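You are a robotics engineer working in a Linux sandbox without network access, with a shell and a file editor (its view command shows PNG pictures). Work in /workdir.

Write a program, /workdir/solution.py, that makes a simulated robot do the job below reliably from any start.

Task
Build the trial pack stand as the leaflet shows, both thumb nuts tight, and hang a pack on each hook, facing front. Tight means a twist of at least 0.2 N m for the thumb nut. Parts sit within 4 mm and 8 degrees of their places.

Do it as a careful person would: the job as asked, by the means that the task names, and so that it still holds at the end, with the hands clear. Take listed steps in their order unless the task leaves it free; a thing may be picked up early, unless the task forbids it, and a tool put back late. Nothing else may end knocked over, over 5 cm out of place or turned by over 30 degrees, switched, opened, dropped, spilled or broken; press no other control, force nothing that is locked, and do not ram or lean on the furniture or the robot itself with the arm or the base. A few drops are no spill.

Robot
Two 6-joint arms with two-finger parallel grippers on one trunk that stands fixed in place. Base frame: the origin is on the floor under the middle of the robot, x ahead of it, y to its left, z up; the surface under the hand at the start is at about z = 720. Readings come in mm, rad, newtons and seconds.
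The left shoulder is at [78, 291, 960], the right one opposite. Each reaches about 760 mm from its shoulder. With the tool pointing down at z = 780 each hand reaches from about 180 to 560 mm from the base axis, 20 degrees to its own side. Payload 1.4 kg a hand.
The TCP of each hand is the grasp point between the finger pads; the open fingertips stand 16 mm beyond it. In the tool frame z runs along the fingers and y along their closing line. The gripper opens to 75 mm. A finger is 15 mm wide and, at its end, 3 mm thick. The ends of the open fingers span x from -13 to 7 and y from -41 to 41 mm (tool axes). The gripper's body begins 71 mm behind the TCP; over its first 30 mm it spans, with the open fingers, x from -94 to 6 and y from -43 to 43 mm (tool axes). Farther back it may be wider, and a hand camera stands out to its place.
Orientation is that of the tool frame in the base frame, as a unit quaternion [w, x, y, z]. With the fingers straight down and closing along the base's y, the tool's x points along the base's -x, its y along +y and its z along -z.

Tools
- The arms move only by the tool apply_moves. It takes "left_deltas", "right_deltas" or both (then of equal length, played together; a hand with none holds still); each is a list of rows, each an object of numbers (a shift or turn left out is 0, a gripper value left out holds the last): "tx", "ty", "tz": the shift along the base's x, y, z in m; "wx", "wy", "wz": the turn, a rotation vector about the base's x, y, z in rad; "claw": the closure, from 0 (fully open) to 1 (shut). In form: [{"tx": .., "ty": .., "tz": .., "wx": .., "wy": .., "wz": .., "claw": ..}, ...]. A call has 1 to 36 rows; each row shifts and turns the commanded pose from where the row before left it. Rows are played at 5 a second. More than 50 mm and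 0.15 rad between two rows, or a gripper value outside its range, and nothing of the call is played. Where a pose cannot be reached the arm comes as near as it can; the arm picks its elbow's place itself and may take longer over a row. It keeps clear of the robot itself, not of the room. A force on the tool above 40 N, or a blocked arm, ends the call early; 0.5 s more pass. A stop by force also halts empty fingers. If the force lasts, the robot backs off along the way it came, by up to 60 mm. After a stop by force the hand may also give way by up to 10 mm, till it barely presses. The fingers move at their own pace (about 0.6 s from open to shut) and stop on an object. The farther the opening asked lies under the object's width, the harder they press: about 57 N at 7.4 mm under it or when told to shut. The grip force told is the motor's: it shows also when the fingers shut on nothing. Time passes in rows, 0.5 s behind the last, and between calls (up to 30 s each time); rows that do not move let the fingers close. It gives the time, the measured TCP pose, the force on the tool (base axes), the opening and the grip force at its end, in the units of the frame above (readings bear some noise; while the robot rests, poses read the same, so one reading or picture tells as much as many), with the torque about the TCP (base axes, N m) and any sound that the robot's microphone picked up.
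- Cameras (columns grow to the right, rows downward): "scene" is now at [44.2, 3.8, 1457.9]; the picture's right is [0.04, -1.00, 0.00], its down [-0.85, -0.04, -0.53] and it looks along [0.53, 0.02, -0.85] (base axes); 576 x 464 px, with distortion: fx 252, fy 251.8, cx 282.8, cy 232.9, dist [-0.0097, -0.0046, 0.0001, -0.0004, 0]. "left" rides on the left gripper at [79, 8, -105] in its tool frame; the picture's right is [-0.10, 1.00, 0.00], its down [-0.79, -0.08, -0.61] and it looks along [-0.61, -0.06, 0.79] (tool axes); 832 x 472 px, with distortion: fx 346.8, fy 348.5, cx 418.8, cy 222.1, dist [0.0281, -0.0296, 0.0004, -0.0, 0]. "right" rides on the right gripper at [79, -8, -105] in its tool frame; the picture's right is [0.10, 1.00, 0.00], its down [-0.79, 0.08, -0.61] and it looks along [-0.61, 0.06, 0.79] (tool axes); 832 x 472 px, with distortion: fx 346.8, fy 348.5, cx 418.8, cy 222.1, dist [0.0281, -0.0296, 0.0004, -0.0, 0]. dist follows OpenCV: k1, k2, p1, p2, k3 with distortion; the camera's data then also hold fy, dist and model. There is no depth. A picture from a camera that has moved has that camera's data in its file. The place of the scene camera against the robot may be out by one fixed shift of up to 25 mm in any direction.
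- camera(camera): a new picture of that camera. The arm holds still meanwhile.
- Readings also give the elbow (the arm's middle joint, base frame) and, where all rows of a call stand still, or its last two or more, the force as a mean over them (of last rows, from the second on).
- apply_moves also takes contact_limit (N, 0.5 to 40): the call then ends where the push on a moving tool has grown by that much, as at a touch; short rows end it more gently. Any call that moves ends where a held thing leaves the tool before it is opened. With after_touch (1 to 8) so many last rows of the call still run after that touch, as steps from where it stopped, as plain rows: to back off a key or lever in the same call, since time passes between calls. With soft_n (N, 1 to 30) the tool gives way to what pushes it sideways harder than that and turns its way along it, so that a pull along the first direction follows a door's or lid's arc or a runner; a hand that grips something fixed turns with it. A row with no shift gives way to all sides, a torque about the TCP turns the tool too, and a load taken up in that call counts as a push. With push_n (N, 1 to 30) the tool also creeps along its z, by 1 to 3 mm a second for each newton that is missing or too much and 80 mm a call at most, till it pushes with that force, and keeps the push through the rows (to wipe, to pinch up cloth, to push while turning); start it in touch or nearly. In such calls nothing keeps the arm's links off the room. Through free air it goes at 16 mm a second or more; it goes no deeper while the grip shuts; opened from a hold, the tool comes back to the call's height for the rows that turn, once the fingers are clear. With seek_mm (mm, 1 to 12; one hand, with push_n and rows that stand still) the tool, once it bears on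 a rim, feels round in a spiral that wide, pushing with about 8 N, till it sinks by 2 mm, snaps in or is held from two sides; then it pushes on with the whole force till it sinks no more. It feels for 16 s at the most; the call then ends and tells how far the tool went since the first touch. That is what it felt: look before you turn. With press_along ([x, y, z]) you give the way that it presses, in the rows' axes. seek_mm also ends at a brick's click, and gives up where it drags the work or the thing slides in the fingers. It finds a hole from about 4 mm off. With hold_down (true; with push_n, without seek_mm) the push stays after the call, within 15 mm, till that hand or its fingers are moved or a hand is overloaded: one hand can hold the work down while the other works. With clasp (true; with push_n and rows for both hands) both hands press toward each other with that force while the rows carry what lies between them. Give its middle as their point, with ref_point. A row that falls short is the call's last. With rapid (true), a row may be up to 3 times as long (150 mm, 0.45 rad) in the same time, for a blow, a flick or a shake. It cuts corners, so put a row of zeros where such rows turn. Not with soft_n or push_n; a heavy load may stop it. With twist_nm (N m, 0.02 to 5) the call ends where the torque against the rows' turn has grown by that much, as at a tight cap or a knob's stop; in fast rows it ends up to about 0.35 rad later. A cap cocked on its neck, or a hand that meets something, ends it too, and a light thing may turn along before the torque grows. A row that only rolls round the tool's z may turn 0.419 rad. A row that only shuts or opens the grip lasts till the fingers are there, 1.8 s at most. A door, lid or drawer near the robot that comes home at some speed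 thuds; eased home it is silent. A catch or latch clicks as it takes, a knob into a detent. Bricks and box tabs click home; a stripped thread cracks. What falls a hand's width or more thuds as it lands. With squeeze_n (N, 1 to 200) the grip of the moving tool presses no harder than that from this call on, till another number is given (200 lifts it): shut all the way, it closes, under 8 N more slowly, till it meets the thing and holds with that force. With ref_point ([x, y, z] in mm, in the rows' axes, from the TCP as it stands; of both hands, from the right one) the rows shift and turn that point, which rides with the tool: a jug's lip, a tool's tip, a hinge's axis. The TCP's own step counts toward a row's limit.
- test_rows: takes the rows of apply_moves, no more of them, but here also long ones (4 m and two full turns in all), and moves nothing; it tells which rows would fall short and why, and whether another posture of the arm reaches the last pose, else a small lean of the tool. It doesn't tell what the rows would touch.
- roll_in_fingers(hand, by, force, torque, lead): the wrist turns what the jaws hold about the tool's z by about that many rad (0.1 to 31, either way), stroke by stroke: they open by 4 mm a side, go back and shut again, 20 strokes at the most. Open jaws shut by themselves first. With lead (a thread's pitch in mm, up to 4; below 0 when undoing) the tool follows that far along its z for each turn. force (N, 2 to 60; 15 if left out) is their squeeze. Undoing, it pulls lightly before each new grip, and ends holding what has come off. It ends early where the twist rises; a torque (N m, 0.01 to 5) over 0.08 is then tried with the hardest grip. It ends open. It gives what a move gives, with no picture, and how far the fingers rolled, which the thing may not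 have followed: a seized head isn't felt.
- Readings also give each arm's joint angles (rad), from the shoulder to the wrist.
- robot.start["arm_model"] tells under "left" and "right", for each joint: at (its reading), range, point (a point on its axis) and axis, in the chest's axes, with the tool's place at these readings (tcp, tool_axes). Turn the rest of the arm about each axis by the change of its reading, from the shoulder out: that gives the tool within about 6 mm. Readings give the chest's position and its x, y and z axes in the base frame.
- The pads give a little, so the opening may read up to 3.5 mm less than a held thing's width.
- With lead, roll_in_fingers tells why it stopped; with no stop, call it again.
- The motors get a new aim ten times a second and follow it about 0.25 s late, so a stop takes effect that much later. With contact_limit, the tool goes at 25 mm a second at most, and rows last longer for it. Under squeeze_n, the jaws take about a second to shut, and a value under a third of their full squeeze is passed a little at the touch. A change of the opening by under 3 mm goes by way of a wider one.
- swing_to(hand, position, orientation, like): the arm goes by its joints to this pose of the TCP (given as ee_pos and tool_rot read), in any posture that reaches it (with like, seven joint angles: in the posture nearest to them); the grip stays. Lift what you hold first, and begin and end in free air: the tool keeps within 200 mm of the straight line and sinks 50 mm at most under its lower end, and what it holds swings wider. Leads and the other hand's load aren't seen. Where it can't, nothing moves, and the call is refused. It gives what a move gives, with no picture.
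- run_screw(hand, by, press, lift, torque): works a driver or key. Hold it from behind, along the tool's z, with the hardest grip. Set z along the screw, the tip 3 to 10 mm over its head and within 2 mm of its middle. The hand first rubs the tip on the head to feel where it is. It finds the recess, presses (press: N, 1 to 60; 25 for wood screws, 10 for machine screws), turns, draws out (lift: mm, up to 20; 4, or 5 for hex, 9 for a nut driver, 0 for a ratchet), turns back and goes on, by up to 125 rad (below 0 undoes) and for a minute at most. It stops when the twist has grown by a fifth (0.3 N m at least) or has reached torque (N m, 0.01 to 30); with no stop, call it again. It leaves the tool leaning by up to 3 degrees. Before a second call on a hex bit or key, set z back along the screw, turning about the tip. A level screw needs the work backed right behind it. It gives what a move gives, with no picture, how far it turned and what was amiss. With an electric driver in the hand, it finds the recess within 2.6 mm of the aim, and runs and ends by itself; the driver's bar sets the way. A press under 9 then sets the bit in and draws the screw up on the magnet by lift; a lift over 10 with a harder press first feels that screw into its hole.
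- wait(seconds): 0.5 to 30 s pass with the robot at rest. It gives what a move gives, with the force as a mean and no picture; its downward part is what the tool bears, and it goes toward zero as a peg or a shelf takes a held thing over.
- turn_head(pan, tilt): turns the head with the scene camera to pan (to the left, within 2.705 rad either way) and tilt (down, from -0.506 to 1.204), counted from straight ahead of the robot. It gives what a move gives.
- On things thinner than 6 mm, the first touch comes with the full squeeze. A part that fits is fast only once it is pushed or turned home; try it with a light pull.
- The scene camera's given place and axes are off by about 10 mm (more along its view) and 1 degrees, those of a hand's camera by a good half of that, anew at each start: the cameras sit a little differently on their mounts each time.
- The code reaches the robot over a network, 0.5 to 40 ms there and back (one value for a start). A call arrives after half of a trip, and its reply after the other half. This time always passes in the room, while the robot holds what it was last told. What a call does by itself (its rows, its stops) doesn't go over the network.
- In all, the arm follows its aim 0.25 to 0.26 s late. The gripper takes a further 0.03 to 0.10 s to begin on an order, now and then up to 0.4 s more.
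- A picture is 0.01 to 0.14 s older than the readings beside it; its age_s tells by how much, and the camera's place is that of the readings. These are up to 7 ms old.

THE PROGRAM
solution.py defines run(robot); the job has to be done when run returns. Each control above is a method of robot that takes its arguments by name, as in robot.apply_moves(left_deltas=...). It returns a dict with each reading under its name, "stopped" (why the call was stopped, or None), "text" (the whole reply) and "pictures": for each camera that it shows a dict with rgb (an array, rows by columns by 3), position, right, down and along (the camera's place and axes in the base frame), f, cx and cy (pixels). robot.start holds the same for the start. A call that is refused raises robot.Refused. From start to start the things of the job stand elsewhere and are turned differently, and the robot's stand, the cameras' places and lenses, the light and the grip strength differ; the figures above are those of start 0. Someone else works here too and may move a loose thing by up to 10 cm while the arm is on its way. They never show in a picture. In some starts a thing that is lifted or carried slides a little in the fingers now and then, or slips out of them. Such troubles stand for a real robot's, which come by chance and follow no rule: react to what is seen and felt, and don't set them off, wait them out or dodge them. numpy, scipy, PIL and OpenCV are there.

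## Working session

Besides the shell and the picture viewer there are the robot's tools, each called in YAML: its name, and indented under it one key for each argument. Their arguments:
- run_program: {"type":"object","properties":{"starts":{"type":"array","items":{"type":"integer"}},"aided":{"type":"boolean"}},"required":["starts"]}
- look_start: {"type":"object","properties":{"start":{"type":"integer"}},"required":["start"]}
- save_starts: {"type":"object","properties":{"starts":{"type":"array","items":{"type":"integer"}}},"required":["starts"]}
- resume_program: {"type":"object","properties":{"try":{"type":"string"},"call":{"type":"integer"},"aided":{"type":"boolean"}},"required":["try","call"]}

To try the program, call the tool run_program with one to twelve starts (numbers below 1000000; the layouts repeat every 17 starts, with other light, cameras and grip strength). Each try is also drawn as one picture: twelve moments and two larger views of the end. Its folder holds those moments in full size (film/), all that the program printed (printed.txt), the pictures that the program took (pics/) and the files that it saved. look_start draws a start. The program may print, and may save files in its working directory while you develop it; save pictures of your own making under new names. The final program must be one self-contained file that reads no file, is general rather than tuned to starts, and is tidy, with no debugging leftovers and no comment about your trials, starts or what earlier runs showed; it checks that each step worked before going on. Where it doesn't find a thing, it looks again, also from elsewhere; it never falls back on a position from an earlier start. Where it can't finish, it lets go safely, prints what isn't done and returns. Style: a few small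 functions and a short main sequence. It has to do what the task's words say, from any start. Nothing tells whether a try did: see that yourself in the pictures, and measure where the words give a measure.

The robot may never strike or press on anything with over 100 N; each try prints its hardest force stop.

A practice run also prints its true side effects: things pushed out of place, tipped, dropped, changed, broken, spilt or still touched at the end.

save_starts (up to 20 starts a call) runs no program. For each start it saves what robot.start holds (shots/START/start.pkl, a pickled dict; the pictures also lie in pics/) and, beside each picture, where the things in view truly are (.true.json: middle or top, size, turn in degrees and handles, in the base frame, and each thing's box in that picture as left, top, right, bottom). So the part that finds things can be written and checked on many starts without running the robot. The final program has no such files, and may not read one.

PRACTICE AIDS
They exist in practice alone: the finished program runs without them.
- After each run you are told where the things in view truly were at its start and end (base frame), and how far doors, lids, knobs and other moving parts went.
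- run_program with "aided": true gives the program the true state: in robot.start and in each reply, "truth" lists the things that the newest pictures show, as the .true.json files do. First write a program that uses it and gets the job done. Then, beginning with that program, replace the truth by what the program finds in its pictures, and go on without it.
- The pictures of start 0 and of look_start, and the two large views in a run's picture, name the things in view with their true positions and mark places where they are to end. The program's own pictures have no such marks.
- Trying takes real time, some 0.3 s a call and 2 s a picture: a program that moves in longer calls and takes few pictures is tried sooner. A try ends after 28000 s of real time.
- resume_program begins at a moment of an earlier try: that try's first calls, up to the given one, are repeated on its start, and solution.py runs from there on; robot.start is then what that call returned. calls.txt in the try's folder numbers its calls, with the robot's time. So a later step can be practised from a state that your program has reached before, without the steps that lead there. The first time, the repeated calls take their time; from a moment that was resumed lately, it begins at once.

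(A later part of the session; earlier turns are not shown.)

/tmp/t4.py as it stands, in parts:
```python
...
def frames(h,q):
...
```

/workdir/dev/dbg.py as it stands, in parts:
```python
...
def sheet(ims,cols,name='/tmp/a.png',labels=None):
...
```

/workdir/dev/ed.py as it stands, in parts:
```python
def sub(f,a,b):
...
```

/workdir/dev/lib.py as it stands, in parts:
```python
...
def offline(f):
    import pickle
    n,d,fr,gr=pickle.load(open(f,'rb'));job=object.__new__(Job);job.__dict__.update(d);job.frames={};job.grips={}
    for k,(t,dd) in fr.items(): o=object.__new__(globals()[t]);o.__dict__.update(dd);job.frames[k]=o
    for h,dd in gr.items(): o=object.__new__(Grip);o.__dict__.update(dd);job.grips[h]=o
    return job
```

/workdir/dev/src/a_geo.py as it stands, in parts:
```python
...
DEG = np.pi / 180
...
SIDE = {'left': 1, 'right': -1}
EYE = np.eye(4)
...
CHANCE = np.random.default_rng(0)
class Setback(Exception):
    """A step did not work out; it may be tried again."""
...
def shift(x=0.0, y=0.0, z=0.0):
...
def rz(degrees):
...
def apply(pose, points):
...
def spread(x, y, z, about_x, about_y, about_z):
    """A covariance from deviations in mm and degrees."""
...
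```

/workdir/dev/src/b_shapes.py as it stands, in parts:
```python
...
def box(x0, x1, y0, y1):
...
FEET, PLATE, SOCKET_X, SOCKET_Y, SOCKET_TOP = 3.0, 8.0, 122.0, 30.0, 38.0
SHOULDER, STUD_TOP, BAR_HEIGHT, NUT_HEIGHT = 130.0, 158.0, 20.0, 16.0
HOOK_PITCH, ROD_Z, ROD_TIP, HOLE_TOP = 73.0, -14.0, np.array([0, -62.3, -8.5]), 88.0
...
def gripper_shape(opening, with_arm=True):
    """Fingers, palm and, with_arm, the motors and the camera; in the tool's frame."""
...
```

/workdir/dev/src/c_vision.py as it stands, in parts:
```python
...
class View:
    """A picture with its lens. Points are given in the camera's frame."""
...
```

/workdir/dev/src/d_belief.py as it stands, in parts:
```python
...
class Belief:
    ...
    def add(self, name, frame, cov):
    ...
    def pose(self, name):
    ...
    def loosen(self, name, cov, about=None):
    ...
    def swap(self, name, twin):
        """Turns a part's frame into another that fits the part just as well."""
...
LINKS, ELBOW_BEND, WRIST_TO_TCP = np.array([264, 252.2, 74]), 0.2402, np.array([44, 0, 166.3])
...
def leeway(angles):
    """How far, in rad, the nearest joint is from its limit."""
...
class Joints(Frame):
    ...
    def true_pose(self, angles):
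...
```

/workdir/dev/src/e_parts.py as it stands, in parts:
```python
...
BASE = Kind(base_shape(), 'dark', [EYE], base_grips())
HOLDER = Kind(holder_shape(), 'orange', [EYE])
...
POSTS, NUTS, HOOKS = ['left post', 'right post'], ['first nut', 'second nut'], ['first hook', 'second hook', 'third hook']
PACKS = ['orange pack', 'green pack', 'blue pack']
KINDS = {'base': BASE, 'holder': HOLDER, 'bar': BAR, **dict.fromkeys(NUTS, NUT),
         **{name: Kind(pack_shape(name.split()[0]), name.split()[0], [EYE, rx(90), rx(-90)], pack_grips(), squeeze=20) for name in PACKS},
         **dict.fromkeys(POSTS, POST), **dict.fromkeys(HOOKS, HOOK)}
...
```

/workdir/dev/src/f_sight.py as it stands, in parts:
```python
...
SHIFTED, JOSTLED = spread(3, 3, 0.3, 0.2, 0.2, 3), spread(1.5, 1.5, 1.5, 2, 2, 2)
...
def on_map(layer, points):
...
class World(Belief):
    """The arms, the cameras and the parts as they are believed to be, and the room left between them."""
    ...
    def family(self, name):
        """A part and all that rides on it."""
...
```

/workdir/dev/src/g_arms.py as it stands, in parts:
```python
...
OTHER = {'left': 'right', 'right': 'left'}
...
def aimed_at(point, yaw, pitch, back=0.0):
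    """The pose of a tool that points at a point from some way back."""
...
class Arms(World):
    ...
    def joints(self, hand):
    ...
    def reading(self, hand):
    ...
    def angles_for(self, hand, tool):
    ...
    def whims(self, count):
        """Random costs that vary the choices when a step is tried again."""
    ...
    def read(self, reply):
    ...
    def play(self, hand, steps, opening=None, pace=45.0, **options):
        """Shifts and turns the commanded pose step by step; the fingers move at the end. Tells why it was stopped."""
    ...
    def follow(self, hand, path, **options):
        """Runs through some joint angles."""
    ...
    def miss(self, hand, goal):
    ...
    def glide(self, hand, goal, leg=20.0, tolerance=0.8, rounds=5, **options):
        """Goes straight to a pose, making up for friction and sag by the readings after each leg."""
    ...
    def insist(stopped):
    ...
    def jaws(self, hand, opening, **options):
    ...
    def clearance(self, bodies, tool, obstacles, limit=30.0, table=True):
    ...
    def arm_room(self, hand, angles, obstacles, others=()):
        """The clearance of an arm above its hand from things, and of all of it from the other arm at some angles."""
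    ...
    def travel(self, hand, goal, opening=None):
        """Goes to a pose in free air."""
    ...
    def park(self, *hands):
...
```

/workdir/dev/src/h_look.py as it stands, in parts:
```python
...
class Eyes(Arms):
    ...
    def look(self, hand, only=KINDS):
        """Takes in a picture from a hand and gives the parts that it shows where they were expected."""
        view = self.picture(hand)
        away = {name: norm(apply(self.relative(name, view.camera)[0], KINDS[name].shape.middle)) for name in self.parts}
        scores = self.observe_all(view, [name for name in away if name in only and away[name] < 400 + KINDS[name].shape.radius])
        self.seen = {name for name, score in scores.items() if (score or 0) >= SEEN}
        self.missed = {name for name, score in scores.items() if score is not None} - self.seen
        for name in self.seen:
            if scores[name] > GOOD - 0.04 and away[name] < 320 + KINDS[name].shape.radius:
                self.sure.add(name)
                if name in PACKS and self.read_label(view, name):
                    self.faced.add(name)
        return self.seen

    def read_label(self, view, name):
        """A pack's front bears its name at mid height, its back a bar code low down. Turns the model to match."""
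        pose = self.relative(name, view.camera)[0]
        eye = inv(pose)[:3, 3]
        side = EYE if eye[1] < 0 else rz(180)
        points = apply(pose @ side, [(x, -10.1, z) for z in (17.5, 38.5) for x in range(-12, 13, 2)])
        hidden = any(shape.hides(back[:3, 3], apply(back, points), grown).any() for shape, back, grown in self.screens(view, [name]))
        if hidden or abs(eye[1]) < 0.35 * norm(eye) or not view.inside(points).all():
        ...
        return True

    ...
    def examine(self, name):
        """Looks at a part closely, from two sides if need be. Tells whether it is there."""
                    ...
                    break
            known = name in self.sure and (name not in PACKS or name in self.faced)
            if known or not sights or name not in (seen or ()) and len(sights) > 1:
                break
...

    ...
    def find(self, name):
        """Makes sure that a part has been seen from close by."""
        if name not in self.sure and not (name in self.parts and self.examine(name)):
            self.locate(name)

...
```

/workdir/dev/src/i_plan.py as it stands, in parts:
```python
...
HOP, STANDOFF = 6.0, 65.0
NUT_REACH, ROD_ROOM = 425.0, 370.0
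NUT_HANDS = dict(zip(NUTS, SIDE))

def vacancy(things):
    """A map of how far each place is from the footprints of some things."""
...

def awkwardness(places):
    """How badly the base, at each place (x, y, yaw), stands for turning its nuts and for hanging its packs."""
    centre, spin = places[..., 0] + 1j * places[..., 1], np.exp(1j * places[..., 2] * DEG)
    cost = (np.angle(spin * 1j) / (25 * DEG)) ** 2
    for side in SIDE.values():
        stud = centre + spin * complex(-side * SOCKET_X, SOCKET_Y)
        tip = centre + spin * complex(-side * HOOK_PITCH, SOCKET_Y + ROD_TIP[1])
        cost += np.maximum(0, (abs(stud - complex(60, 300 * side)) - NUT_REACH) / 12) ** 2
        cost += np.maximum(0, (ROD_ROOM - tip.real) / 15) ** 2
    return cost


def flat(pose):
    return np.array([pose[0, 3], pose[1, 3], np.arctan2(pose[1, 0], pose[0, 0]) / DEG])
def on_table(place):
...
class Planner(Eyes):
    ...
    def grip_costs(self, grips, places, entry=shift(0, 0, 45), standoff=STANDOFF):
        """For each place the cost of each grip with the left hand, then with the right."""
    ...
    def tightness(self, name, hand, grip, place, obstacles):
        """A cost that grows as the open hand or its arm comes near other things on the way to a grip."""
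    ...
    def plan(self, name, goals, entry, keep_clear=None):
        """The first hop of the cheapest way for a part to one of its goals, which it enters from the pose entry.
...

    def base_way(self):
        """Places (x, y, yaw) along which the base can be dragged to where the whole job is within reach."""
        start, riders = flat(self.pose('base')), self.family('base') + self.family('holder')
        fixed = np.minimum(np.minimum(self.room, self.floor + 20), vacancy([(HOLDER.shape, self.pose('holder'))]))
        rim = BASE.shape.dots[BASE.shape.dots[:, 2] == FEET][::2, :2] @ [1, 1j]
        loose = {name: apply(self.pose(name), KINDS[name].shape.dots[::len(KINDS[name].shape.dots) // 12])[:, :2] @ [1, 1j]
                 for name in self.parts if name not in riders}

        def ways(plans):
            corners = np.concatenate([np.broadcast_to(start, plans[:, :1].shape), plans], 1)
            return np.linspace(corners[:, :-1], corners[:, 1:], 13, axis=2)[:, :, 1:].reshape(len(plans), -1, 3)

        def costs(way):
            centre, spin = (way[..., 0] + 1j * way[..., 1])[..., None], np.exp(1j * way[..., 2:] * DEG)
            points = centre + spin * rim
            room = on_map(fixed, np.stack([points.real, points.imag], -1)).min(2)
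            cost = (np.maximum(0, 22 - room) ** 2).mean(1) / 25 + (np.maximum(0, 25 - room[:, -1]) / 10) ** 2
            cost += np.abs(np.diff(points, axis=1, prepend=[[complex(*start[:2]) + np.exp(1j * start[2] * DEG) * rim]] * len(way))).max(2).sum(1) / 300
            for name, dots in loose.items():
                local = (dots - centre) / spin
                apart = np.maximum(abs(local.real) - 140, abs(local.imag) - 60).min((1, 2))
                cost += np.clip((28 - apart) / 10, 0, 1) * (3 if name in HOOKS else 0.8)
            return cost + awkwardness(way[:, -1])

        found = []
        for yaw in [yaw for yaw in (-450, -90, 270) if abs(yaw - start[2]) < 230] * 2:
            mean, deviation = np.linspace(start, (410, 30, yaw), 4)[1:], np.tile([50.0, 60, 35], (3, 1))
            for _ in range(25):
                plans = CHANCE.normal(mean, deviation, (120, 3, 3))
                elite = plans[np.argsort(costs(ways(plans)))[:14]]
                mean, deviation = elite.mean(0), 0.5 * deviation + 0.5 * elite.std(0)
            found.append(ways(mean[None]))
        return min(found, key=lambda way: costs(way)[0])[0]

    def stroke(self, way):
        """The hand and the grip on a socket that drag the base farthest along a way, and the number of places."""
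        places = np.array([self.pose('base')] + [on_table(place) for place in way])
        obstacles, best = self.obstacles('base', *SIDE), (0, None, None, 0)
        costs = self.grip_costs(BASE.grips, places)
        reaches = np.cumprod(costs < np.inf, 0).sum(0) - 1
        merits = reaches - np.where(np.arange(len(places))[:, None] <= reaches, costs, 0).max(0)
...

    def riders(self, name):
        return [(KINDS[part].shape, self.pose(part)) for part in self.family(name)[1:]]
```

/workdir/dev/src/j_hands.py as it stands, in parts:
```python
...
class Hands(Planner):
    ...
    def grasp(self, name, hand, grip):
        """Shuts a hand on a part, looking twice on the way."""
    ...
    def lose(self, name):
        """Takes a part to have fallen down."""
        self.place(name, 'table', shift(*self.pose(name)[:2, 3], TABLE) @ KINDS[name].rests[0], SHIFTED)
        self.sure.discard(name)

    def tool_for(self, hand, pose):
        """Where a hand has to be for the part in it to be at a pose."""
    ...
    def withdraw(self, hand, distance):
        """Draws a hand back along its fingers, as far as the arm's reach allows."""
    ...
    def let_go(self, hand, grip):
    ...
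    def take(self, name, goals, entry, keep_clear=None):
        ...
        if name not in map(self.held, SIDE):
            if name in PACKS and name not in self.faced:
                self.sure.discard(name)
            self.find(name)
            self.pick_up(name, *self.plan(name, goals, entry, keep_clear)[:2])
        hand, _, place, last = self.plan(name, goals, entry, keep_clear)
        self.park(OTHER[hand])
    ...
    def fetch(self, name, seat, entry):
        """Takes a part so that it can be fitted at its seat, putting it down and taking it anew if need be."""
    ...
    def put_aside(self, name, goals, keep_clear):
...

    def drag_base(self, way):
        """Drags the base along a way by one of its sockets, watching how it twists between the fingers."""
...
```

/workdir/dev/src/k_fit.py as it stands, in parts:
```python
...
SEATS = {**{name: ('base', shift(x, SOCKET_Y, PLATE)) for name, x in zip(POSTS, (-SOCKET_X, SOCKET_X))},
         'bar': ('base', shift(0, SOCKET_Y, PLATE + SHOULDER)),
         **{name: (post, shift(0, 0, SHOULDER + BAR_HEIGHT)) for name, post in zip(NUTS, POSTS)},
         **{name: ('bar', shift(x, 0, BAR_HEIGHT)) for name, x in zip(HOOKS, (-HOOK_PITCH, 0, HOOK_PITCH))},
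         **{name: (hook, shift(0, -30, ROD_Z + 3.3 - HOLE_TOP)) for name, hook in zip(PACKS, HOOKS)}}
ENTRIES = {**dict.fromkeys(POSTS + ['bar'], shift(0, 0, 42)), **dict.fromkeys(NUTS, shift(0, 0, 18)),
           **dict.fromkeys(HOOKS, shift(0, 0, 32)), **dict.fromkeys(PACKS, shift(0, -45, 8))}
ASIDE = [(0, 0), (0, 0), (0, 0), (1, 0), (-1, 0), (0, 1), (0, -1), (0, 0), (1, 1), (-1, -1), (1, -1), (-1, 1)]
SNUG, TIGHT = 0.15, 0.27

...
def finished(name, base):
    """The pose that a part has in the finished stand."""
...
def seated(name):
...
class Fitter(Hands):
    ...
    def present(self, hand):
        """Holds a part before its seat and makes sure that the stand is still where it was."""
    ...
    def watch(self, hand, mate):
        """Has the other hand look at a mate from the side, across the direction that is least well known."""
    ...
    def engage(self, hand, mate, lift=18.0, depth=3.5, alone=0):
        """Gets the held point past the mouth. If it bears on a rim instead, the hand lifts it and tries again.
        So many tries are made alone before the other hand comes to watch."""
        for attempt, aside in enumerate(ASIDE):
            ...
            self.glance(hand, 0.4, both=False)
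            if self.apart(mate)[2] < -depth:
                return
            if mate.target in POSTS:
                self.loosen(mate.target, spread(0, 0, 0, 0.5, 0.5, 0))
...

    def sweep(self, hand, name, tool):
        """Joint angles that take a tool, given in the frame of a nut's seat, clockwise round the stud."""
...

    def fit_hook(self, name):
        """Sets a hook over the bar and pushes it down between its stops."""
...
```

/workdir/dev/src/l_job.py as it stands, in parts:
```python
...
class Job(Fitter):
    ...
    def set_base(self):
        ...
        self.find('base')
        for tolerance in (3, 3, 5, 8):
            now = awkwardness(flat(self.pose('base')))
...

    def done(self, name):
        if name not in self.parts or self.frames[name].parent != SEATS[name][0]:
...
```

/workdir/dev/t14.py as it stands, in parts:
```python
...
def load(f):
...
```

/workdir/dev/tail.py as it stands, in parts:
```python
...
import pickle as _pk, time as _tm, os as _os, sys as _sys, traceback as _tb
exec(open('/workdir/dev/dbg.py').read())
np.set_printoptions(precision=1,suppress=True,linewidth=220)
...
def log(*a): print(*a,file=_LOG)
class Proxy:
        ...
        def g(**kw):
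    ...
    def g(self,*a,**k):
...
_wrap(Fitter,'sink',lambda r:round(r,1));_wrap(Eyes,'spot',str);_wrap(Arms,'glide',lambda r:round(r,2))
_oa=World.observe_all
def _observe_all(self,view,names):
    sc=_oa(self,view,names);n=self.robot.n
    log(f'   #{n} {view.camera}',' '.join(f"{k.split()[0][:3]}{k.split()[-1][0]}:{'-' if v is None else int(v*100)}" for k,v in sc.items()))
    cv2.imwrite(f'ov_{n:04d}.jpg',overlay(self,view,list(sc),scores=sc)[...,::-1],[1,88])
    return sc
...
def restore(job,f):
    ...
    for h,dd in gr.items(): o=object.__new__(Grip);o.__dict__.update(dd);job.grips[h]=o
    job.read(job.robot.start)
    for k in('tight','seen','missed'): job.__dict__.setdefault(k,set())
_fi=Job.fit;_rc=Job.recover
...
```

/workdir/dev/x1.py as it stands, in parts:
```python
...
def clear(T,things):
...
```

```bash
cd /workdir/dev; cat >> ed.py <<'E'
def cut(f,a,b,new):
    f='/workdir/dev/src/'+f;s=open(f).read();assert s.count(a)==1,(f,a,s.count(a));i=s.index(a);j=s.index(b,i) if b else len(s);open(f,'w').write(s[:i]+new+s[j:])
E
cat > /tmp/e.py <<'E'
import sys;sys.path.insert(0,'/workdir/dev')
from ed import *
sub('h_look.py',"if name in PACKS and self.read_label(view, name):","if self.unread(name) and self.read_label(view, name):")
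sub('h_look.py','''            known = name in self.sure and (name not in PACKS or name in self.faced)
            if known or not sights''','''            if name in self.sure and not self.unread(name) or not sights''')
sub('h_look.py',"    def read_label(","""    def unread(self, name):
        return name in PACKS and name not in self.faced

    def read_label(""")
sub('h_look.py',"        if name not in self.sure and not (name in self.parts","        if (name not in self.sure or self.unread(name)) and not (name in self.parts")
sub('j_hands.py','''            if name in PACKS and name not in self.faced:
                self.sure.discard(name)
''','')
sub('j_hands.py',"hand, _, place, last = self.plan(name, goals, entry, keep_clear)","hand, _, place, last = self.plan(name, goals, entry, keep_clear or ([] if self.unread(name) else None))")
sub('j_hands.py','''KINDS[name].rests[0], SHIFTED)
        self.sure.discard(name)
''','''KINDS[name].rests[0], SHIFTED)
        self.sure.discard(name)
        self.faced.discard(name)
''')
# C trailer
sub('i_plan.py',"NUT_REACH, ROD_ROOM = 425.0, 370.0","NUT_REACH, ROD_ROOM, SOCKET_REACH, TRAIL = 420.0, 370.0, 560.0, 260.0")
sub('i_plan.py',"def flat(pose):",'''def trail(places, side, goals):
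    """The places that the base passes when one socket is drawn straight to a point: it follows like a trailer."""
    arm = complex(side * SOCKET_X, SOCKET_Y)
    lever = np.exp(1j * places[:, 2:] * DEG) * arm
    socket = places[:, :1] + 1j * places[:, 1:2] + lever
    pull = (goals[:, None] - socket) * np.linspace(0, 1, 11)[1:] + 1e-6
    askew = np.angle(lever / pull)
    swing = 2 * np.arctan(np.tan(askew / 2) * np.exp(-abs(pull) / TRAIL)) - askew
    centre = socket + pull - lever * np.exp(1j * swing)
    return np.stack([centre.real, centre.imag, places[:, 2:] + swing / DEG], -1)


def carried(places, points):
    """Where points of the base are at some places; points are complex numbers."""
    return places[..., :1] + 1j * places[..., 1:2] + np.exp(1j * places[..., 2:] * DEG) * points


def flat(pose):''')
cut('i_plan.py','def awkwardness(','def trail(','''def awkwardness(places):
    """How badly the base, at each place (x, y, yaw), stands for turning its nuts and for hanging its packs."""
    studs = carried(places, np.array([-1, 1]) * SOCKET_X + 1j * SOCKET_Y)
    tips = carried(places, np.array([-1, 1]) * HOOK_PITCH + 1j * (SOCKET_Y + ROD_TIP[1]))
    return ((((places[..., 2] + 270) % 360 - 180) / 25) ** 2 + (np.maximum(0, (ROD_ROOM - tips.real) / 15) ** 2).sum(-1)
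            + (np.maximum(0, (abs(studs - SHOULDERS) - NUT_REACH) / 12) ** 2).sum(-1))


''')
sub('i_plan.py',"NUT_HANDS = dict(zip(NUTS, SIDE))","SHOULDERS = np.array([60 + 300j, 60 - 300j])\nNUT_HANDS = dict(zip(NUTS, SIDE))")
cut('i_plan.py','    def base_way(','    def riders(','''    def base_way(self):
        """Strokes, each a socket's side and places (x, y, yaw), that drag the base to where the job is within reach."""
        start, riders = flat(self.pose('base')), self.family('base') + self.family('holder')
        fixed = np.minimum(np.minimum(self.room, self.floor + 20), vacancy([(HOLDER.shape, self.pose('holder'))]))
        rim = BASE.shape.dots[BASE.shape.dots[:, 2] == FEET][::3, :2] @ [1, 1j]
        loose = {name: apply(self.pose(name), KINDS[name].shape.dots[::len(KINDS[name].shape.dots) // 8])[:, :2] @ [1, 1j]
                 for name in self.parts if name not in riders}

        def ways(sides, plans):
            strokes = [np.broadcast_to(start, (len(plans), 1, 3))]
            for side, goals in zip(sides, (plans @ [1, 1j]).T):
                strokes.append(trail(strokes[-1][:, -1], side, goals))
            return np.stack(strokes[1:], 1)

        def costs(sides, way):
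            points = carried(way, rim)
            room = on_map(fixed, np.stack([points.real, points.imag], -1)).min(3)
            cost = (np.maximum(0, 22 - room) ** 2).mean((1, 2)) / 25 + (np.maximum(0, 25 - room[:, -1, -1]) / 10) ** 2
            sockets = carried(way, (sides * SOCKET_X + 1j * SOCKET_Y)[:, None, None])
            lengths = abs(sockets[:, :, -1, 0] - sockets[:, :, 0, 0])
            strain = np.maximum(0, np.maximum(abs(sockets - SHOULDERS).min(3) - SOCKET_REACH, 260 - sockets[..., 0].real))
            cost += (lengths / 400 + np.minimum(1, lengths / 30) * (0.5 + (strain.max(2) / 40) ** 2)).sum(1)
            for name, dots in loose.items():
                local = (dots - carried(way, 0)) * np.exp(-1j * way[..., 2:] * DEG)
                apart = np.maximum(abs(local.real) - 140, abs(local.imag) - 60).min((1, 2, 3))
                cost += np.clip((28 - apart) / 10, 0, 1) * (3 if name in HOOKS else 0.8)
            return cost + awkwardness(way[:, -1, -1])

        found = []
        for count, first, _ in product((1, 2, 3, 4, 5), (-1, 1), range(3)):
            sides = first * (-1) ** np.arange(count)
            mean = np.c_[np.full(count, 440.0), 30 - sides * SOCKET_X]
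            deviation = np.where(np.arange(count) < count - 2, 140.0, 50)[:, None]
            for size_ in [400] + [80] * 4 * count:
                plans = CHANCE.normal(mean, deviation, (size_, count, 2))
                elite = plans[np.argsort(costs(sides, ways(sides, plans)))[:10]]
                mean, deviation = elite.mean(0), 0.3 * deviation + 0.7 * elite.std(0)
            way = ways(sides, elite[:1])
            found.append((costs(sides, way)[0] + self.whims(1)[0] / 2, list(zip(sides, way[0]))))
        return min(found, key=lambda entry: entry[0])[1]

    def socket_grip(self, side, way):
        """The hand and the grip on a socket that drag the base farthest along a way, and the number of places."""
        grips = [grip for grip in BASE.grips if grip.pose[0, 3] * side > 0]
        places = np.array([self.pose('base')] + [on_table(place) for place in way])
        obstacles, best = self.obstacles('base', *SIDE), (-9, None, None, 0)
        costs = self.grip_costs(grips, places) + self.whims(2 * len(grips))
        reaches = np.cumprod(costs < np.inf, 0).sum(0) - 1
        merits = 2 * reaches - np.where(np.arange(len(places))[:, None] <= reaches, costs, 0).max(0)
        for column in np.argsort(-merits):
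            hand, grip, merit = list(SIDE)[column // len(grips)], grips[column % len(grips)], merits[column]
            if merit <= best[0]:
                break
            merit -= self.tightness('base', hand, grip, places[0], obstacles + self.riders('base'))
            bodies, count = [(gripper_shape(round(grip.opening)), EYE)], 0
            for tool in places[1:reaches[column] + 1] @ grip.pose if merit > best[0] else ():
                if self.clearance(bodies, tool, obstacles, self.arm_room(hand, self.angles_for(hand, tool), obstacles), False) < 8:
                    break
                count += 1
            if count and merit - 2 * (reaches[column] - count) > best[0]:
                best = (merit - 2 * (reaches[column] - count), hand, grip, count)
        if not best[3]:
            raise Setback('the base cannot be gripped')
        return best[1:]

''')
cut('j_hands.py','    def drag_base(',None,'''    def drag_base(self, side, way):
        """Drags the base along a way by one socket, watching how it twists between the fingers.
        Tells whether it has come out as planned."""
        near = lambda place, limit: abs(np.diff(carried(np.array([flat(self.pose('base')), place]), np.array([-140, 140])), axis=0)).max() < limit
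        while len(way) and not near(way[-1], 8):
            hand, grip, count = self.socket_grip(side, way)
            self.grasp('base', hand, grip)
            offset = inv(on_table(flat(self.pose('base')))) @ self.pose(hand)
            led = lambda: on_table(flat(self.pose(hand) @ inv(offset)))
            for place in [*way[:count][::-1][::2][::-1], way[count - 1]]:
                lag = inv(led()) @ on_table(flat(self.pose('base')))
                stopped = self.play(hand, [self.miss(hand, on_table(place) @ offset)], pace=12)
                self.place('base', 'table', led() @ lag, spread(2, 2, 0.5, 0.3, 0.3, 4), shift(*self.pose(hand)[:3, 3]))
                if stopped or 'base' not in self.look(hand) or self.openings[hand] > grip.width + 2.5:
                    break
            self.loosen('base', spread(5, 5, 0.3, 0.2, 0.2, 3))
            self.let_go(hand, grip)
            self.sure.discard('base')
            self.find('base')
            if not near(way[count - 1], 25):
                return False
            way = way[count:]
        return True
''')
cut('l_job.py',"        for tolerance in (3, 3, 5, 8):","    def done(",'''        for tolerance in (2, 2, 3, 4, 6, 9):
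            now = awkwardness(flat(self.pose('base')))
            strokes = self.base_way() if now > tolerance else None
            if strokes is None or now < awkwardness(strokes[-1][1][-1]) + tolerance:
                return
            self.clear_way([on_table(place) for _, way in strokes for place in way[1::2]])
            all(self.drag_base(*stroke) for stroke in strokes)
        raise Setback('the base has not got to its place')

    def clear_way(self, places):
        """Puts aside what lies where the base is going to pass."""
        swept = [(BASE.shape, place) for place in places]
        stand = [(KINDS[name].shape, finished(name, places[-1])) for name in POSTS]
        for name in ['bar'] + NUTS + PACKS + HOOKS:
            near = on_map(vacancy(swept), apply(self.pose(name), KINDS[name].shape.dots)).min() < 16
            if near and self.frames[name].parent == 'table' or self.frames[name].parent in SIDE:
                self.put_aside(name, [finished(name, places[-1]) @ twin for twin in KINDS[name].twins], swept + stand)

''')
# F nuts
cut('k_fit.py','    def sweep(','    def fit_hook(','''    def sweep(self, hand, name, *tools):
        """For some tool poses in the frame of a nut's seat, joint angles that take them clockwise round the stud."""
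        seat = finished(name, self.pose('base'))
        angles = np.array([[self.angles_for(hand, seat @ rz(yaw) @ tool) for yaw in range(0, 360, 8)] for tool in tools])
        angles = angles[:, np.argsort(angles[0, :, 5])]
        within = ((leeway(angles) > 0.08) & (angles[..., 2] > ELBOW_BEND + 17 * DEG)).all(0)
        runs = np.flatnonzero(np.diff(np.r_[0, within, 0])).reshape(-1, 2)
        if np.ptp(runs, axis=1).max(initial=0) < 6:
            raise Setback(f'the {name} cannot be turned where the base stands')
        return angles[:, slice(*max(runs, key=np.ptp))]

    def roll(self, hand, path, **options):
        """Runs through the part of a sweep that lies ahead of the wrist."""
        ahead = (path[:, 5] - self.joints(hand).angles[5]) * (path[-1, 5] - path[0, 5]) > 0
        return self.follow(hand, path[ahead] if ahead.any() else path[-1:], **options)

    def start_nut(self, name):
        """Sets a nut on its stud and gives it its first turn before letting go."""
        hand = self.fetch(name, self.seat(name), ENTRIES[name])
        before_seat = shift(0, 0, 15) @ ENTRIES[name] @ inv(self.frames[name].local)
        start = self.joints(hand).true_pose(self.sweep(hand, name, before_seat)[0, 1])
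        self.swap(name, rz(flat(inv(start @ self.frames[name].local) @ self.seat(name))[2]))
        self.present(hand)
        behind = self.engage(hand, seated(name)._replace(mouth=(0, 0, STUD_TOP)), 12, 1.2)
        self.watched = None
        self.park(OTHER[hand])
        self.roll(hand, self.sweep(hand, name, shift(0, 0, 5) @ inv(self.frames[name].local))[0], twist_nm=SNUG)
        self.place(name, SEATS[name][0], self.seat(name) @ shift(0, 0, 5.5), spread(0.3, 0.3, 1.5, 1, 1, 1))
        self.play(hand, [[0, 0, behind, 0, 0, 0]])

    def reach_nut(self, hand, name):
        """Gets a hand to a nut that is already on its stud."""
        if not self.examine(name):
            self.lose(name)
            raise Setback(f'the {name} has come off')
        self.park(OTHER[hand])
        sweep = self.sweep(hand, name, aimed_at((0, 0, 55), 0, 0))[0]
        self.travel(hand, self.joints(hand).true_pose(sweep[sweep[:, 2].argmax()]), NUT_OPENING)
        self.look(hand)

    def regrip_nut(self, hand, name):
        """Lets a nut go, turns back above it and grips it anew. Gives the sweep for the next stroke."""
        over = lambda height: aimed_at((0, 0, np.clip(self.offset(name)[2, 3], 0, 6) + height), 0, 0)
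        self.jaws(hand, NUT_OPENING)
        self.insist(self.roll(hand, self.sweep(hand, name, over(30))[0, ::-1]))
        self.loosen(name, spread(0, 0, 0.7, 0, 0, 0))
        self.look(hand)
        path = self.sweep(hand, name, over(20.5), over(30))[0]
        self.glide(hand, self.joints(hand).true_pose(path[0]), tolerance=1.8, rounds=3)
        self.jaws(hand, 0, squeeze_n=200)
        if abs(self.openings[hand] - 26) > 3:
            raise Setback(f'the fingers did not close on the {name} as they should')
        return path

    def twist_read(self, hand):
        return self.reply[hand + '_wrist_torque'][2]

    def twist_on(self, hand, wanted):
        """Turns on in small steps until the wrist's torque reads as wanted; gives the highest reading."""
        highest = 0.0
        for _ in range(14):
            if highest < wanted:
                self.play(hand, [[0, 0, 0, 0, 0, -2.5 * DEG]])
                highest = max(highest, self.twist_read(hand))
        return highest

    def fit_nut(self, name):
        """Turns a nut down stroke by stroke till it stops the hand, then measures the twist that it takes."""
        hand, stopped, turned, twist_borne, friction = NUT_HANDS[name], None, 0.0, 0.0, [0.12]
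        if self.frames[name].parent == SEATS[name][0]:
            self.reach_nut(hand, name)
        else:
            self.start_nut(name)
        while turned < 20 * np.pi:
            path, idle = self.regrip_nut(hand, name), np.median(friction)
            if stopped and (twist_borne := self.twist_on(hand, idle + TIGHT + 0.07) - idle) > TIGHT:
                break
            stopped = self.roll(hand, path, twist_nm=SNUG) or self.twist_read(hand) > idle + SNUG
            friction += [] if stopped else [self.twist_read(hand)]
            turned += np.ptp(path[:, 5])
        self.jaws(hand, NUT_OPENING)
        self.withdraw(hand, 40)
        self.look(hand)
        if twist_borne <= TIGHT or self.offset(name)[2, 3] > 2.5:
            raise Setback(f'the {name} has not come tight')
        print(f'The {name} is tight: it bears {twist_borne:.2f} N m.')
        self.tight.add(name)

''')
sub('k_fit.py',"SNUG, TIGHT = 0.15, 0.27","NUT_OPENING, SNUG, TIGHT = 43, 0.15, 0.27")
sub('k_fit.py',"""            if self.apart(mate)[2] < -depth:
                return
""","""            if self.apart(mate)[2] < -depth:
                return behind
""")
sub('k_fit.py',"""        So many tries are made alone before the other hand comes to watch.""","""        So many tries are made alone before the other hand comes to watch. Gives how far the hand trails.""")
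sub('tail.py',"for k in('tight','seen','missed'):","for k in('tight','seen','missed','faced'):")
sub('tail.py',"""    sc=_oa(self,view,names);n=self.robot.n
""","""    n=self.robot.n;_raw(self,n,view,names);_SUP.clear();sc=_oa(self,view,names)
""")
sub('tail.py',"""for k,v in sc.items()))
""","""for k,v in sc.items()),*([f"sup{_SUP['base'][0]*100:.0f}"] if 'base' in _SUP else []))
""")
sub('tail.py',"_oa=World.observe_all\n","""_oa=World.observe_all;_SUP={};_ft=World.fitted
def _fitted(self,view,name,*a):
    r=_ft(self,view,name,*a)
    if r[0]: _SUP[name]=r[0].support
    return r
World.fitted=_fitted
def _raw(job,n,view,names):
    pic=dict(job.robot.pic);pic['rgb']=cv2.imencode('.jpg',pic['rgb'],[1,96])[1]
    _pk.dump(dict(pic=pic,camera=view.camera,names=names,cov=job.cov,slots=job.slots,parts=job.parts,openings=job.openings,truth=job.robot.truth,frames={k:(type(f).__name__,f.__dict__) for k,f in job.frames.items()}),open(f'raw_{n:04d}.pkl','wb'))
""")
sub('tail.py',"    job.read(job.robot.start)\n","    job.read(job.robot.start);job.setbacks=0\n")
E
python3 /tmp/e.py; cat >> lib.py <<'E'
def raw(run,n):
    d=pickle.load(open(glob.glob(f'/workdir/runs/{run}*')[0]+f'/raw_{n:04d}.pkl','rb'));job=object.__new__(Job);job.frames={}
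    for k,(t,dd) in d.pop('frames').items(): o=object.__new__(globals()[t]);o.__dict__.update(dd);job.frames[k]=o
    job.__dict__.update(d);d['pic']['rgb']=cv2.imdecode(d['pic']['rgb'],1);job.view=View(d['pic'],d['camera']);return job
E
sed -i 's/job.frames={};job.grips={}/job.frames={};job.grips={};job.setbacks=0/' lib.py
cat > /tmp/t5.py <<'E'
import sys;sys.path.insert(0,'/workdir/dev')
from lib import *
ims=[]
for R in ['043_start0','043_start1','043_start3','043_start4','043_start6','043_start8','043_start12','042_start5']:
    n=int([l for l in open(f'/workdir/runs/{R}/log.txt') if 'checkpoint set_base' in l][0].split()[-1])
    job=offline(f'/workdir/runs/{R}/ck_{n:04d}.pkl');t=time.time();st=job.base_way();t=time.time()-t
    e=st[-1][1][-1];print(R,round(t,1),len(st),e,round(awkwardness(e),2),abs(carried(e,np.array([-1,1])*SOCKET_X+30j)-SHOULDERS),end=' ')
    im=np.dstack([np.clip(job.floor*8,0,200)]*3).astype(np.uint8);im=cv2.resize(im,None,fx=3,fy=3,interpolation=0)
    P=lambda z:np.c_[(z.imag+650)*.6,(z.real-150)*.6].astype(np.int32)
    for nme in job.parts: cv2.fillConvexPoly(im,cv2.convexHull(P(apply(job.pose(nme),KINDS[nme].shape.corners)[:,:2]@[1,1j])),(200,120,0))
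    for k,(side,way) in enumerate(st):
        for p in way[1::4]: cv2.polylines(im,[P(carried(p,box(-140,140,-60,60)@[1,1j]))],True,[(255,0,0),(0,160,0),(0,0,255),(255,0,255),(0,200,200)][k],1)
        cv2.polylines(im,[P(carried(way,side*SOCKET_X+30j)[:,0])],False,[(255,0,0),(0,160,0),(0,0,255),(255,0,255),(0,200,200)][k],3)
    ims.append(np.ascontiguousarray(im[:380,130:690][::-1,::-1]))
    sw=[(BASE.shape,on_table(p)) for _,w in st for p in w[1::2]]
    print([nme for nme in ['bar']+NUTS+PACKS if on_map(vacancy(sw),apply(job.pose(nme),KINDS[nme].shape.dots)).min()<16],end=' ')
    job.parts=[p for p in job.parts if p in job.family('holder')+['base']]
    for side,way in st:
        try: h,g,c=job.socket_grip(side,way);print(h[0],g.pitch,c,end='; ')
        except Setback as x: print('NO',end='; ')
        job.place('base','table',on_table(way[-1]),SHIFTED)
    print()
sheet([cv2.resize(i,None,fx=.6,fy=.6,interpolation=3) for i in ims],4)
E
python3 /tmp/t5.py
```

```text
043_start0 4.9 4 [408.8  39.1 -97.3] 0.13 [419.5 421.5] ['bar', 'first nut', 'blue pack'] r 20 10; r 40 10; r 10 10; l 0 10; 
043_start1 4.6 4 [410.3  46.  -98.5] 0.26 [421.2 424. ] ['bar'] l 20 10; r 20 10; l 0 10; r 20 10; 
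043_start3 4.8 1 [410.2  14.  -92.7] 0.01 [419.9 420.2] ['bar'] r 40 10; 
043_start4 4.9 3 [ 408.9   64.5 -102.4] 0.81 [422.7 425.4] ['bar', 'first nut', 'second nut', 'blue pack'] l 20 10; l 40 10; r 10 10; 
043_start6 4.9 2 [412.6  35.  -96.7] 0.25 [423.  424.1] ['bar'] r 40 10; l 20 10; 
043_start8 4.7 2 [ 409.1   69.1 -102.5] 1.01 [421.8 427.9] ['bar'] l 0 10; l 40 10; 
043_start12 4.8 2 [ 408.7   77.  -103.5] 1.48 [421.3 430.5] ['bar', 'first nut', 'second nut', 'blue pack'] l 20 10; l 40 10; 
042_start5 4.8 3 [405.4   2.3 -88.3] 0.01 [410.7 420.2] ['bar', 'first nut', 'second nut'] NO; l 30 10; r 40 10; 
```

View /tmp/a.png

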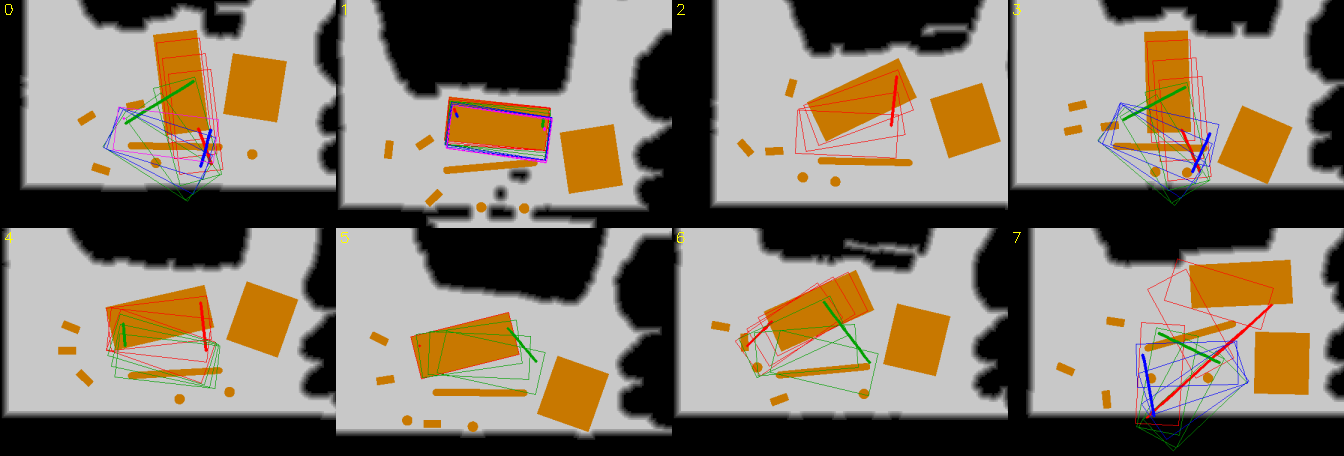

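```bash
cd /workdir/dev; ls; wc -l src/*.py; cat mk.sh; cat script.py; cat /tmp/t5.py
```

```text
bak
dbg.py
ed.py
g1.pkl
g1.py
g2.py
g3.pkl
g3.py
g4.py
g5.py
g6.py
g7.py
geo.py
head0.py
k0.py
lay.py
lg
lib.py
mk.sh
mont.py
ovs.py
script.py
script_whole.py
shapes0.py
src
t1.py
t10.py
t11.py
t12.py
t13.py
t14.py
t15.py
t16.py
t2.py
t3.py
t4.py
t5.py
t6.py
t7.py
t8.py
t9.py
tail.py
v0.py
x1.py
   101 src/a_geo.py
   239 src/b_shapes.py
   186 src/c_vision.py
   183 src/d_belief.py
    71 src/e_parts.py
   182 src/f_sight.py
   242 src/g_arms.py
   198 src/h_look.py
   195 src/i_plan.py
   137 src/j_hands.py
   276 src/k_fit.py
   108 src/l_job.py
  2118 total
#!/bin/sh
cd /workdir/dev; cat src/*.py tail.py > /workdir/solution.py; python -m py_compile /workdir/solution.py
whole(job,'survey','take_stock','set_base')
import sys;sys.path.insert(0,'/workdir/dev')
from lib import *
ims=[]
for R in ['043_start0','043_start1','043_start3','043_start4','043_start6','043_start8','043_start12','042_start5']:
    n=int([l for l in open(f'/workdir/runs/{R}/log.txt') if 'checkpoint set_base' in l][0].split()[-1])
    job=offline(f'/workdir/runs/{R}/ck_{n:04d}.pkl');t=time.time();st=job.base_way();t=time.time()-t
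    e=st[-1][1][-1];print(R,round(t,1),len(st),e,round(awkwardness(e),2),abs(carried(e,np.array([-1,1])*SOCKET_X+30j)-SHOULDERS),end=' ')
    im=np.dstack([np.clip(job.floor*8,0,200)]*3).astype(np.uint8);im=cv2.resize(im,None,fx=3,fy=3,interpolation=0)
    P=lambda z:np.c_[(z.imag+650)*.6,(z.real-150)*.6].astype(np.int32)
    for nme in job.parts: cv2.fillConvexPoly(im,cv2.convexHull(P(apply(job.pose(nme),KINDS[nme].shape.corners)[:,:2]@[1,1j])),(200,120,0))
    for k,(side,way) in enumerate(st):
        for p in way[1::4]: cv2.polylines(im,[P(carried(p,box(-140,140,-60,60)@[1,1j]))],True,[(255,0,0),(0,160,0),(0,0,255),(255,0,255),(0,200,200)][k],1)
        cv2.polylines(im,[P(carried(way,side*SOCKET_X+30j)[:,0])],False,[(255,0,0),(0,160,0),(0,0,255),(255,0,255),(0,200,200)][k],3)
    ims.append(np.ascontiguousarray(im[:380,130:690][::-1,::-1]))
    sw=[(BASE.shape,on_table(p)) for _,w in st for p in w[1::2]]
    print([nme for nme in ['bar']+NUTS+PACKS if on_map(vacancy(sw),apply(job.pose(nme),KINDS[nme].shape.dots)).min()<16],end=' ')
    job.parts=[p for p in job.parts if p in job.family('holder')+['base']]
    for side,way in st:
        try: h,g,c=job.socket_grip(side,way);print(h[0],g.pitch,c,end='; ')
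        except Setback as x: print('NO',end='; ')
        job.place('base','table',on_table(way[-1]),SHIFTED)
    print()
sheet([cv2.resize(i,None,fx=.6,fy=.6,interpolation=3) for i in ims],4)
```

```bash
cd /workdir/dev; cat src/l_job.py
```

```text
# ---------------------------------------------------------------- the job

class Job(Fitter):
    """The steps of the leaflet, each checked and, if need be, tried again."""

    def __init__(self, robot):
        super().__init__(robot)
        self.grips, self.watched, self.tight = {}, None, set()

    def set_base(self):
        """Brings the base to where both arms can work on it, after clearing its way."""
        self.find('base')
        for tolerance in (2, 2, 3, 4, 6, 9):
            now = awkwardness(flat(self.pose('base')))
            strokes = self.base_way() if now > tolerance else None
            if strokes is None or now < awkwardness(strokes[-1][1][-1]) + tolerance:
                return
            self.clear_way([on_table(place) for _, way in strokes for place in way[1::2]])
            all(self.drag_base(*stroke) for stroke in strokes)
        raise Setback('the base has not got to its place')

    def clear_way(self, places):
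        """Puts aside what lies where the base is going to pass."""
        swept = [(BASE.shape, place) for place in places]
        stand = [(KINDS[name].shape, finished(name, places[-1])) for name in POSTS]
        for name in ['bar'] + NUTS + PACKS + HOOKS:
            near = on_map(vacancy(swept), apply(self.pose(name), KINDS[name].shape.dots)).min() < 16
            if near and self.frames[name].parent == 'table' or self.frames[name].parent in SIDE:
                self.put_aside(name, [finished(name, places[-1]) @ twin for twin in KINDS[name].twins], swept + stand)

    def done(self, name):
        if name not in self.parts or self.frames[name].parent != SEATS[name][0]:
            return False
        x, y, z, *angles = np.abs(untwist(self.offset(name)))
        if name in NUTS:
            return name in self.tight
        if name in PACKS:
            return y < 18 and max(x, z) < 8 and norm(angles) < 20 * DEG
        return self.offset(name)[2, 3] < 3 and z < 8 and max(x, y) < (8 if name == 'bar' else 3.5) and norm(angles) < 8 * DEG

    def fit(self, name):
        self.find('base')
        if not self.done(name):
            getattr(self, 'fit_' + name.split()[-1])(name)
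        if not self.done(name) and not (self.examine(name) and self.done(name)):
            raise Setback(f'the {name} does not sit as it should')

    def recover(self):
        """Gets the hands clear after a setback; a held part is drawn out of its seat but kept."""
        self.watched = None
        for hand in sorted(SIDE, key=lambda hand: bool(self.held(hand))):
            with suppress(Setback):
                name = self.held(hand)
                if name:
                    self.check_load(hand)
                    if norm(self.offset(name)[:3, 3]) < norm(ENTRIES[name][:3, 3]):
                        self.glide(hand, self.tool_for(hand, self.seat(name) @ ENTRIES[name]), leg=12, rounds=1)
            if not self.held(hand):
                if self.clearance(self.bodies(hand), self.pose(hand), self.obstacles(hand)) < 15:
                    self.jaws(hand, min(75, self.openings[hand] + 14), squeeze_n=200)
                    self.withdraw(hand, 40)
                self.give_way(hand)

    def persist(self, step, *arguments):
        """Does a step, with some new tries after setbacks."""
        for self.setbacks in range(7):
            try:
                return step(*arguments)
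            except (Setback, self.robot.Refused) as setback:
                print(f'Setback: {setback}.')
                self.sure -= {'base', *arguments}
                self.recover()
        raise Setback('too many setbacks')

    def inspect(self):
        """Looks at the stand from the front; a pack that does not hang there any more is to be hung anew."""
        stand = self.pose('bar') @ shift(0, -30, -30)
        self.park('right')
        seen = self.peer('left', stand[:3, 3], lambda rays: -5 * rays @ stand[:3, :3] @ (0, 0.85, -0.5), backs=(120, 170))
        for name in PACKS:
            if name not in (seen or ()) and not self.examine(name):
                self.lose(name)

    def finish(self):
        """Empties the hands, gets them clear and tells how things stand."""
        for hand in SIDE:
            with suppress(Setback):
                if self.held(hand):
                    self.persist(self.unload, hand)
            with suppress(Setback):
                self.park(hand)
        left_over = [name for name in SEATS if not self.done(name)]
        print(f'Not done: {", ".join(left_over)}.' if left_over else 'The stand is built and the packs hang on it.')


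def run(robot):
    job = Job(robot)
    with suppress(Setback):
        for step in (job.survey, job.take_stock, job.set_base):
            job.persist(step)
        for name in SEATS:
            job.persist(job.fit, name)
        job.persist(job.inspect)
        for name in PACKS:
            job.persist(job.fit, name)
    job.finish()
```

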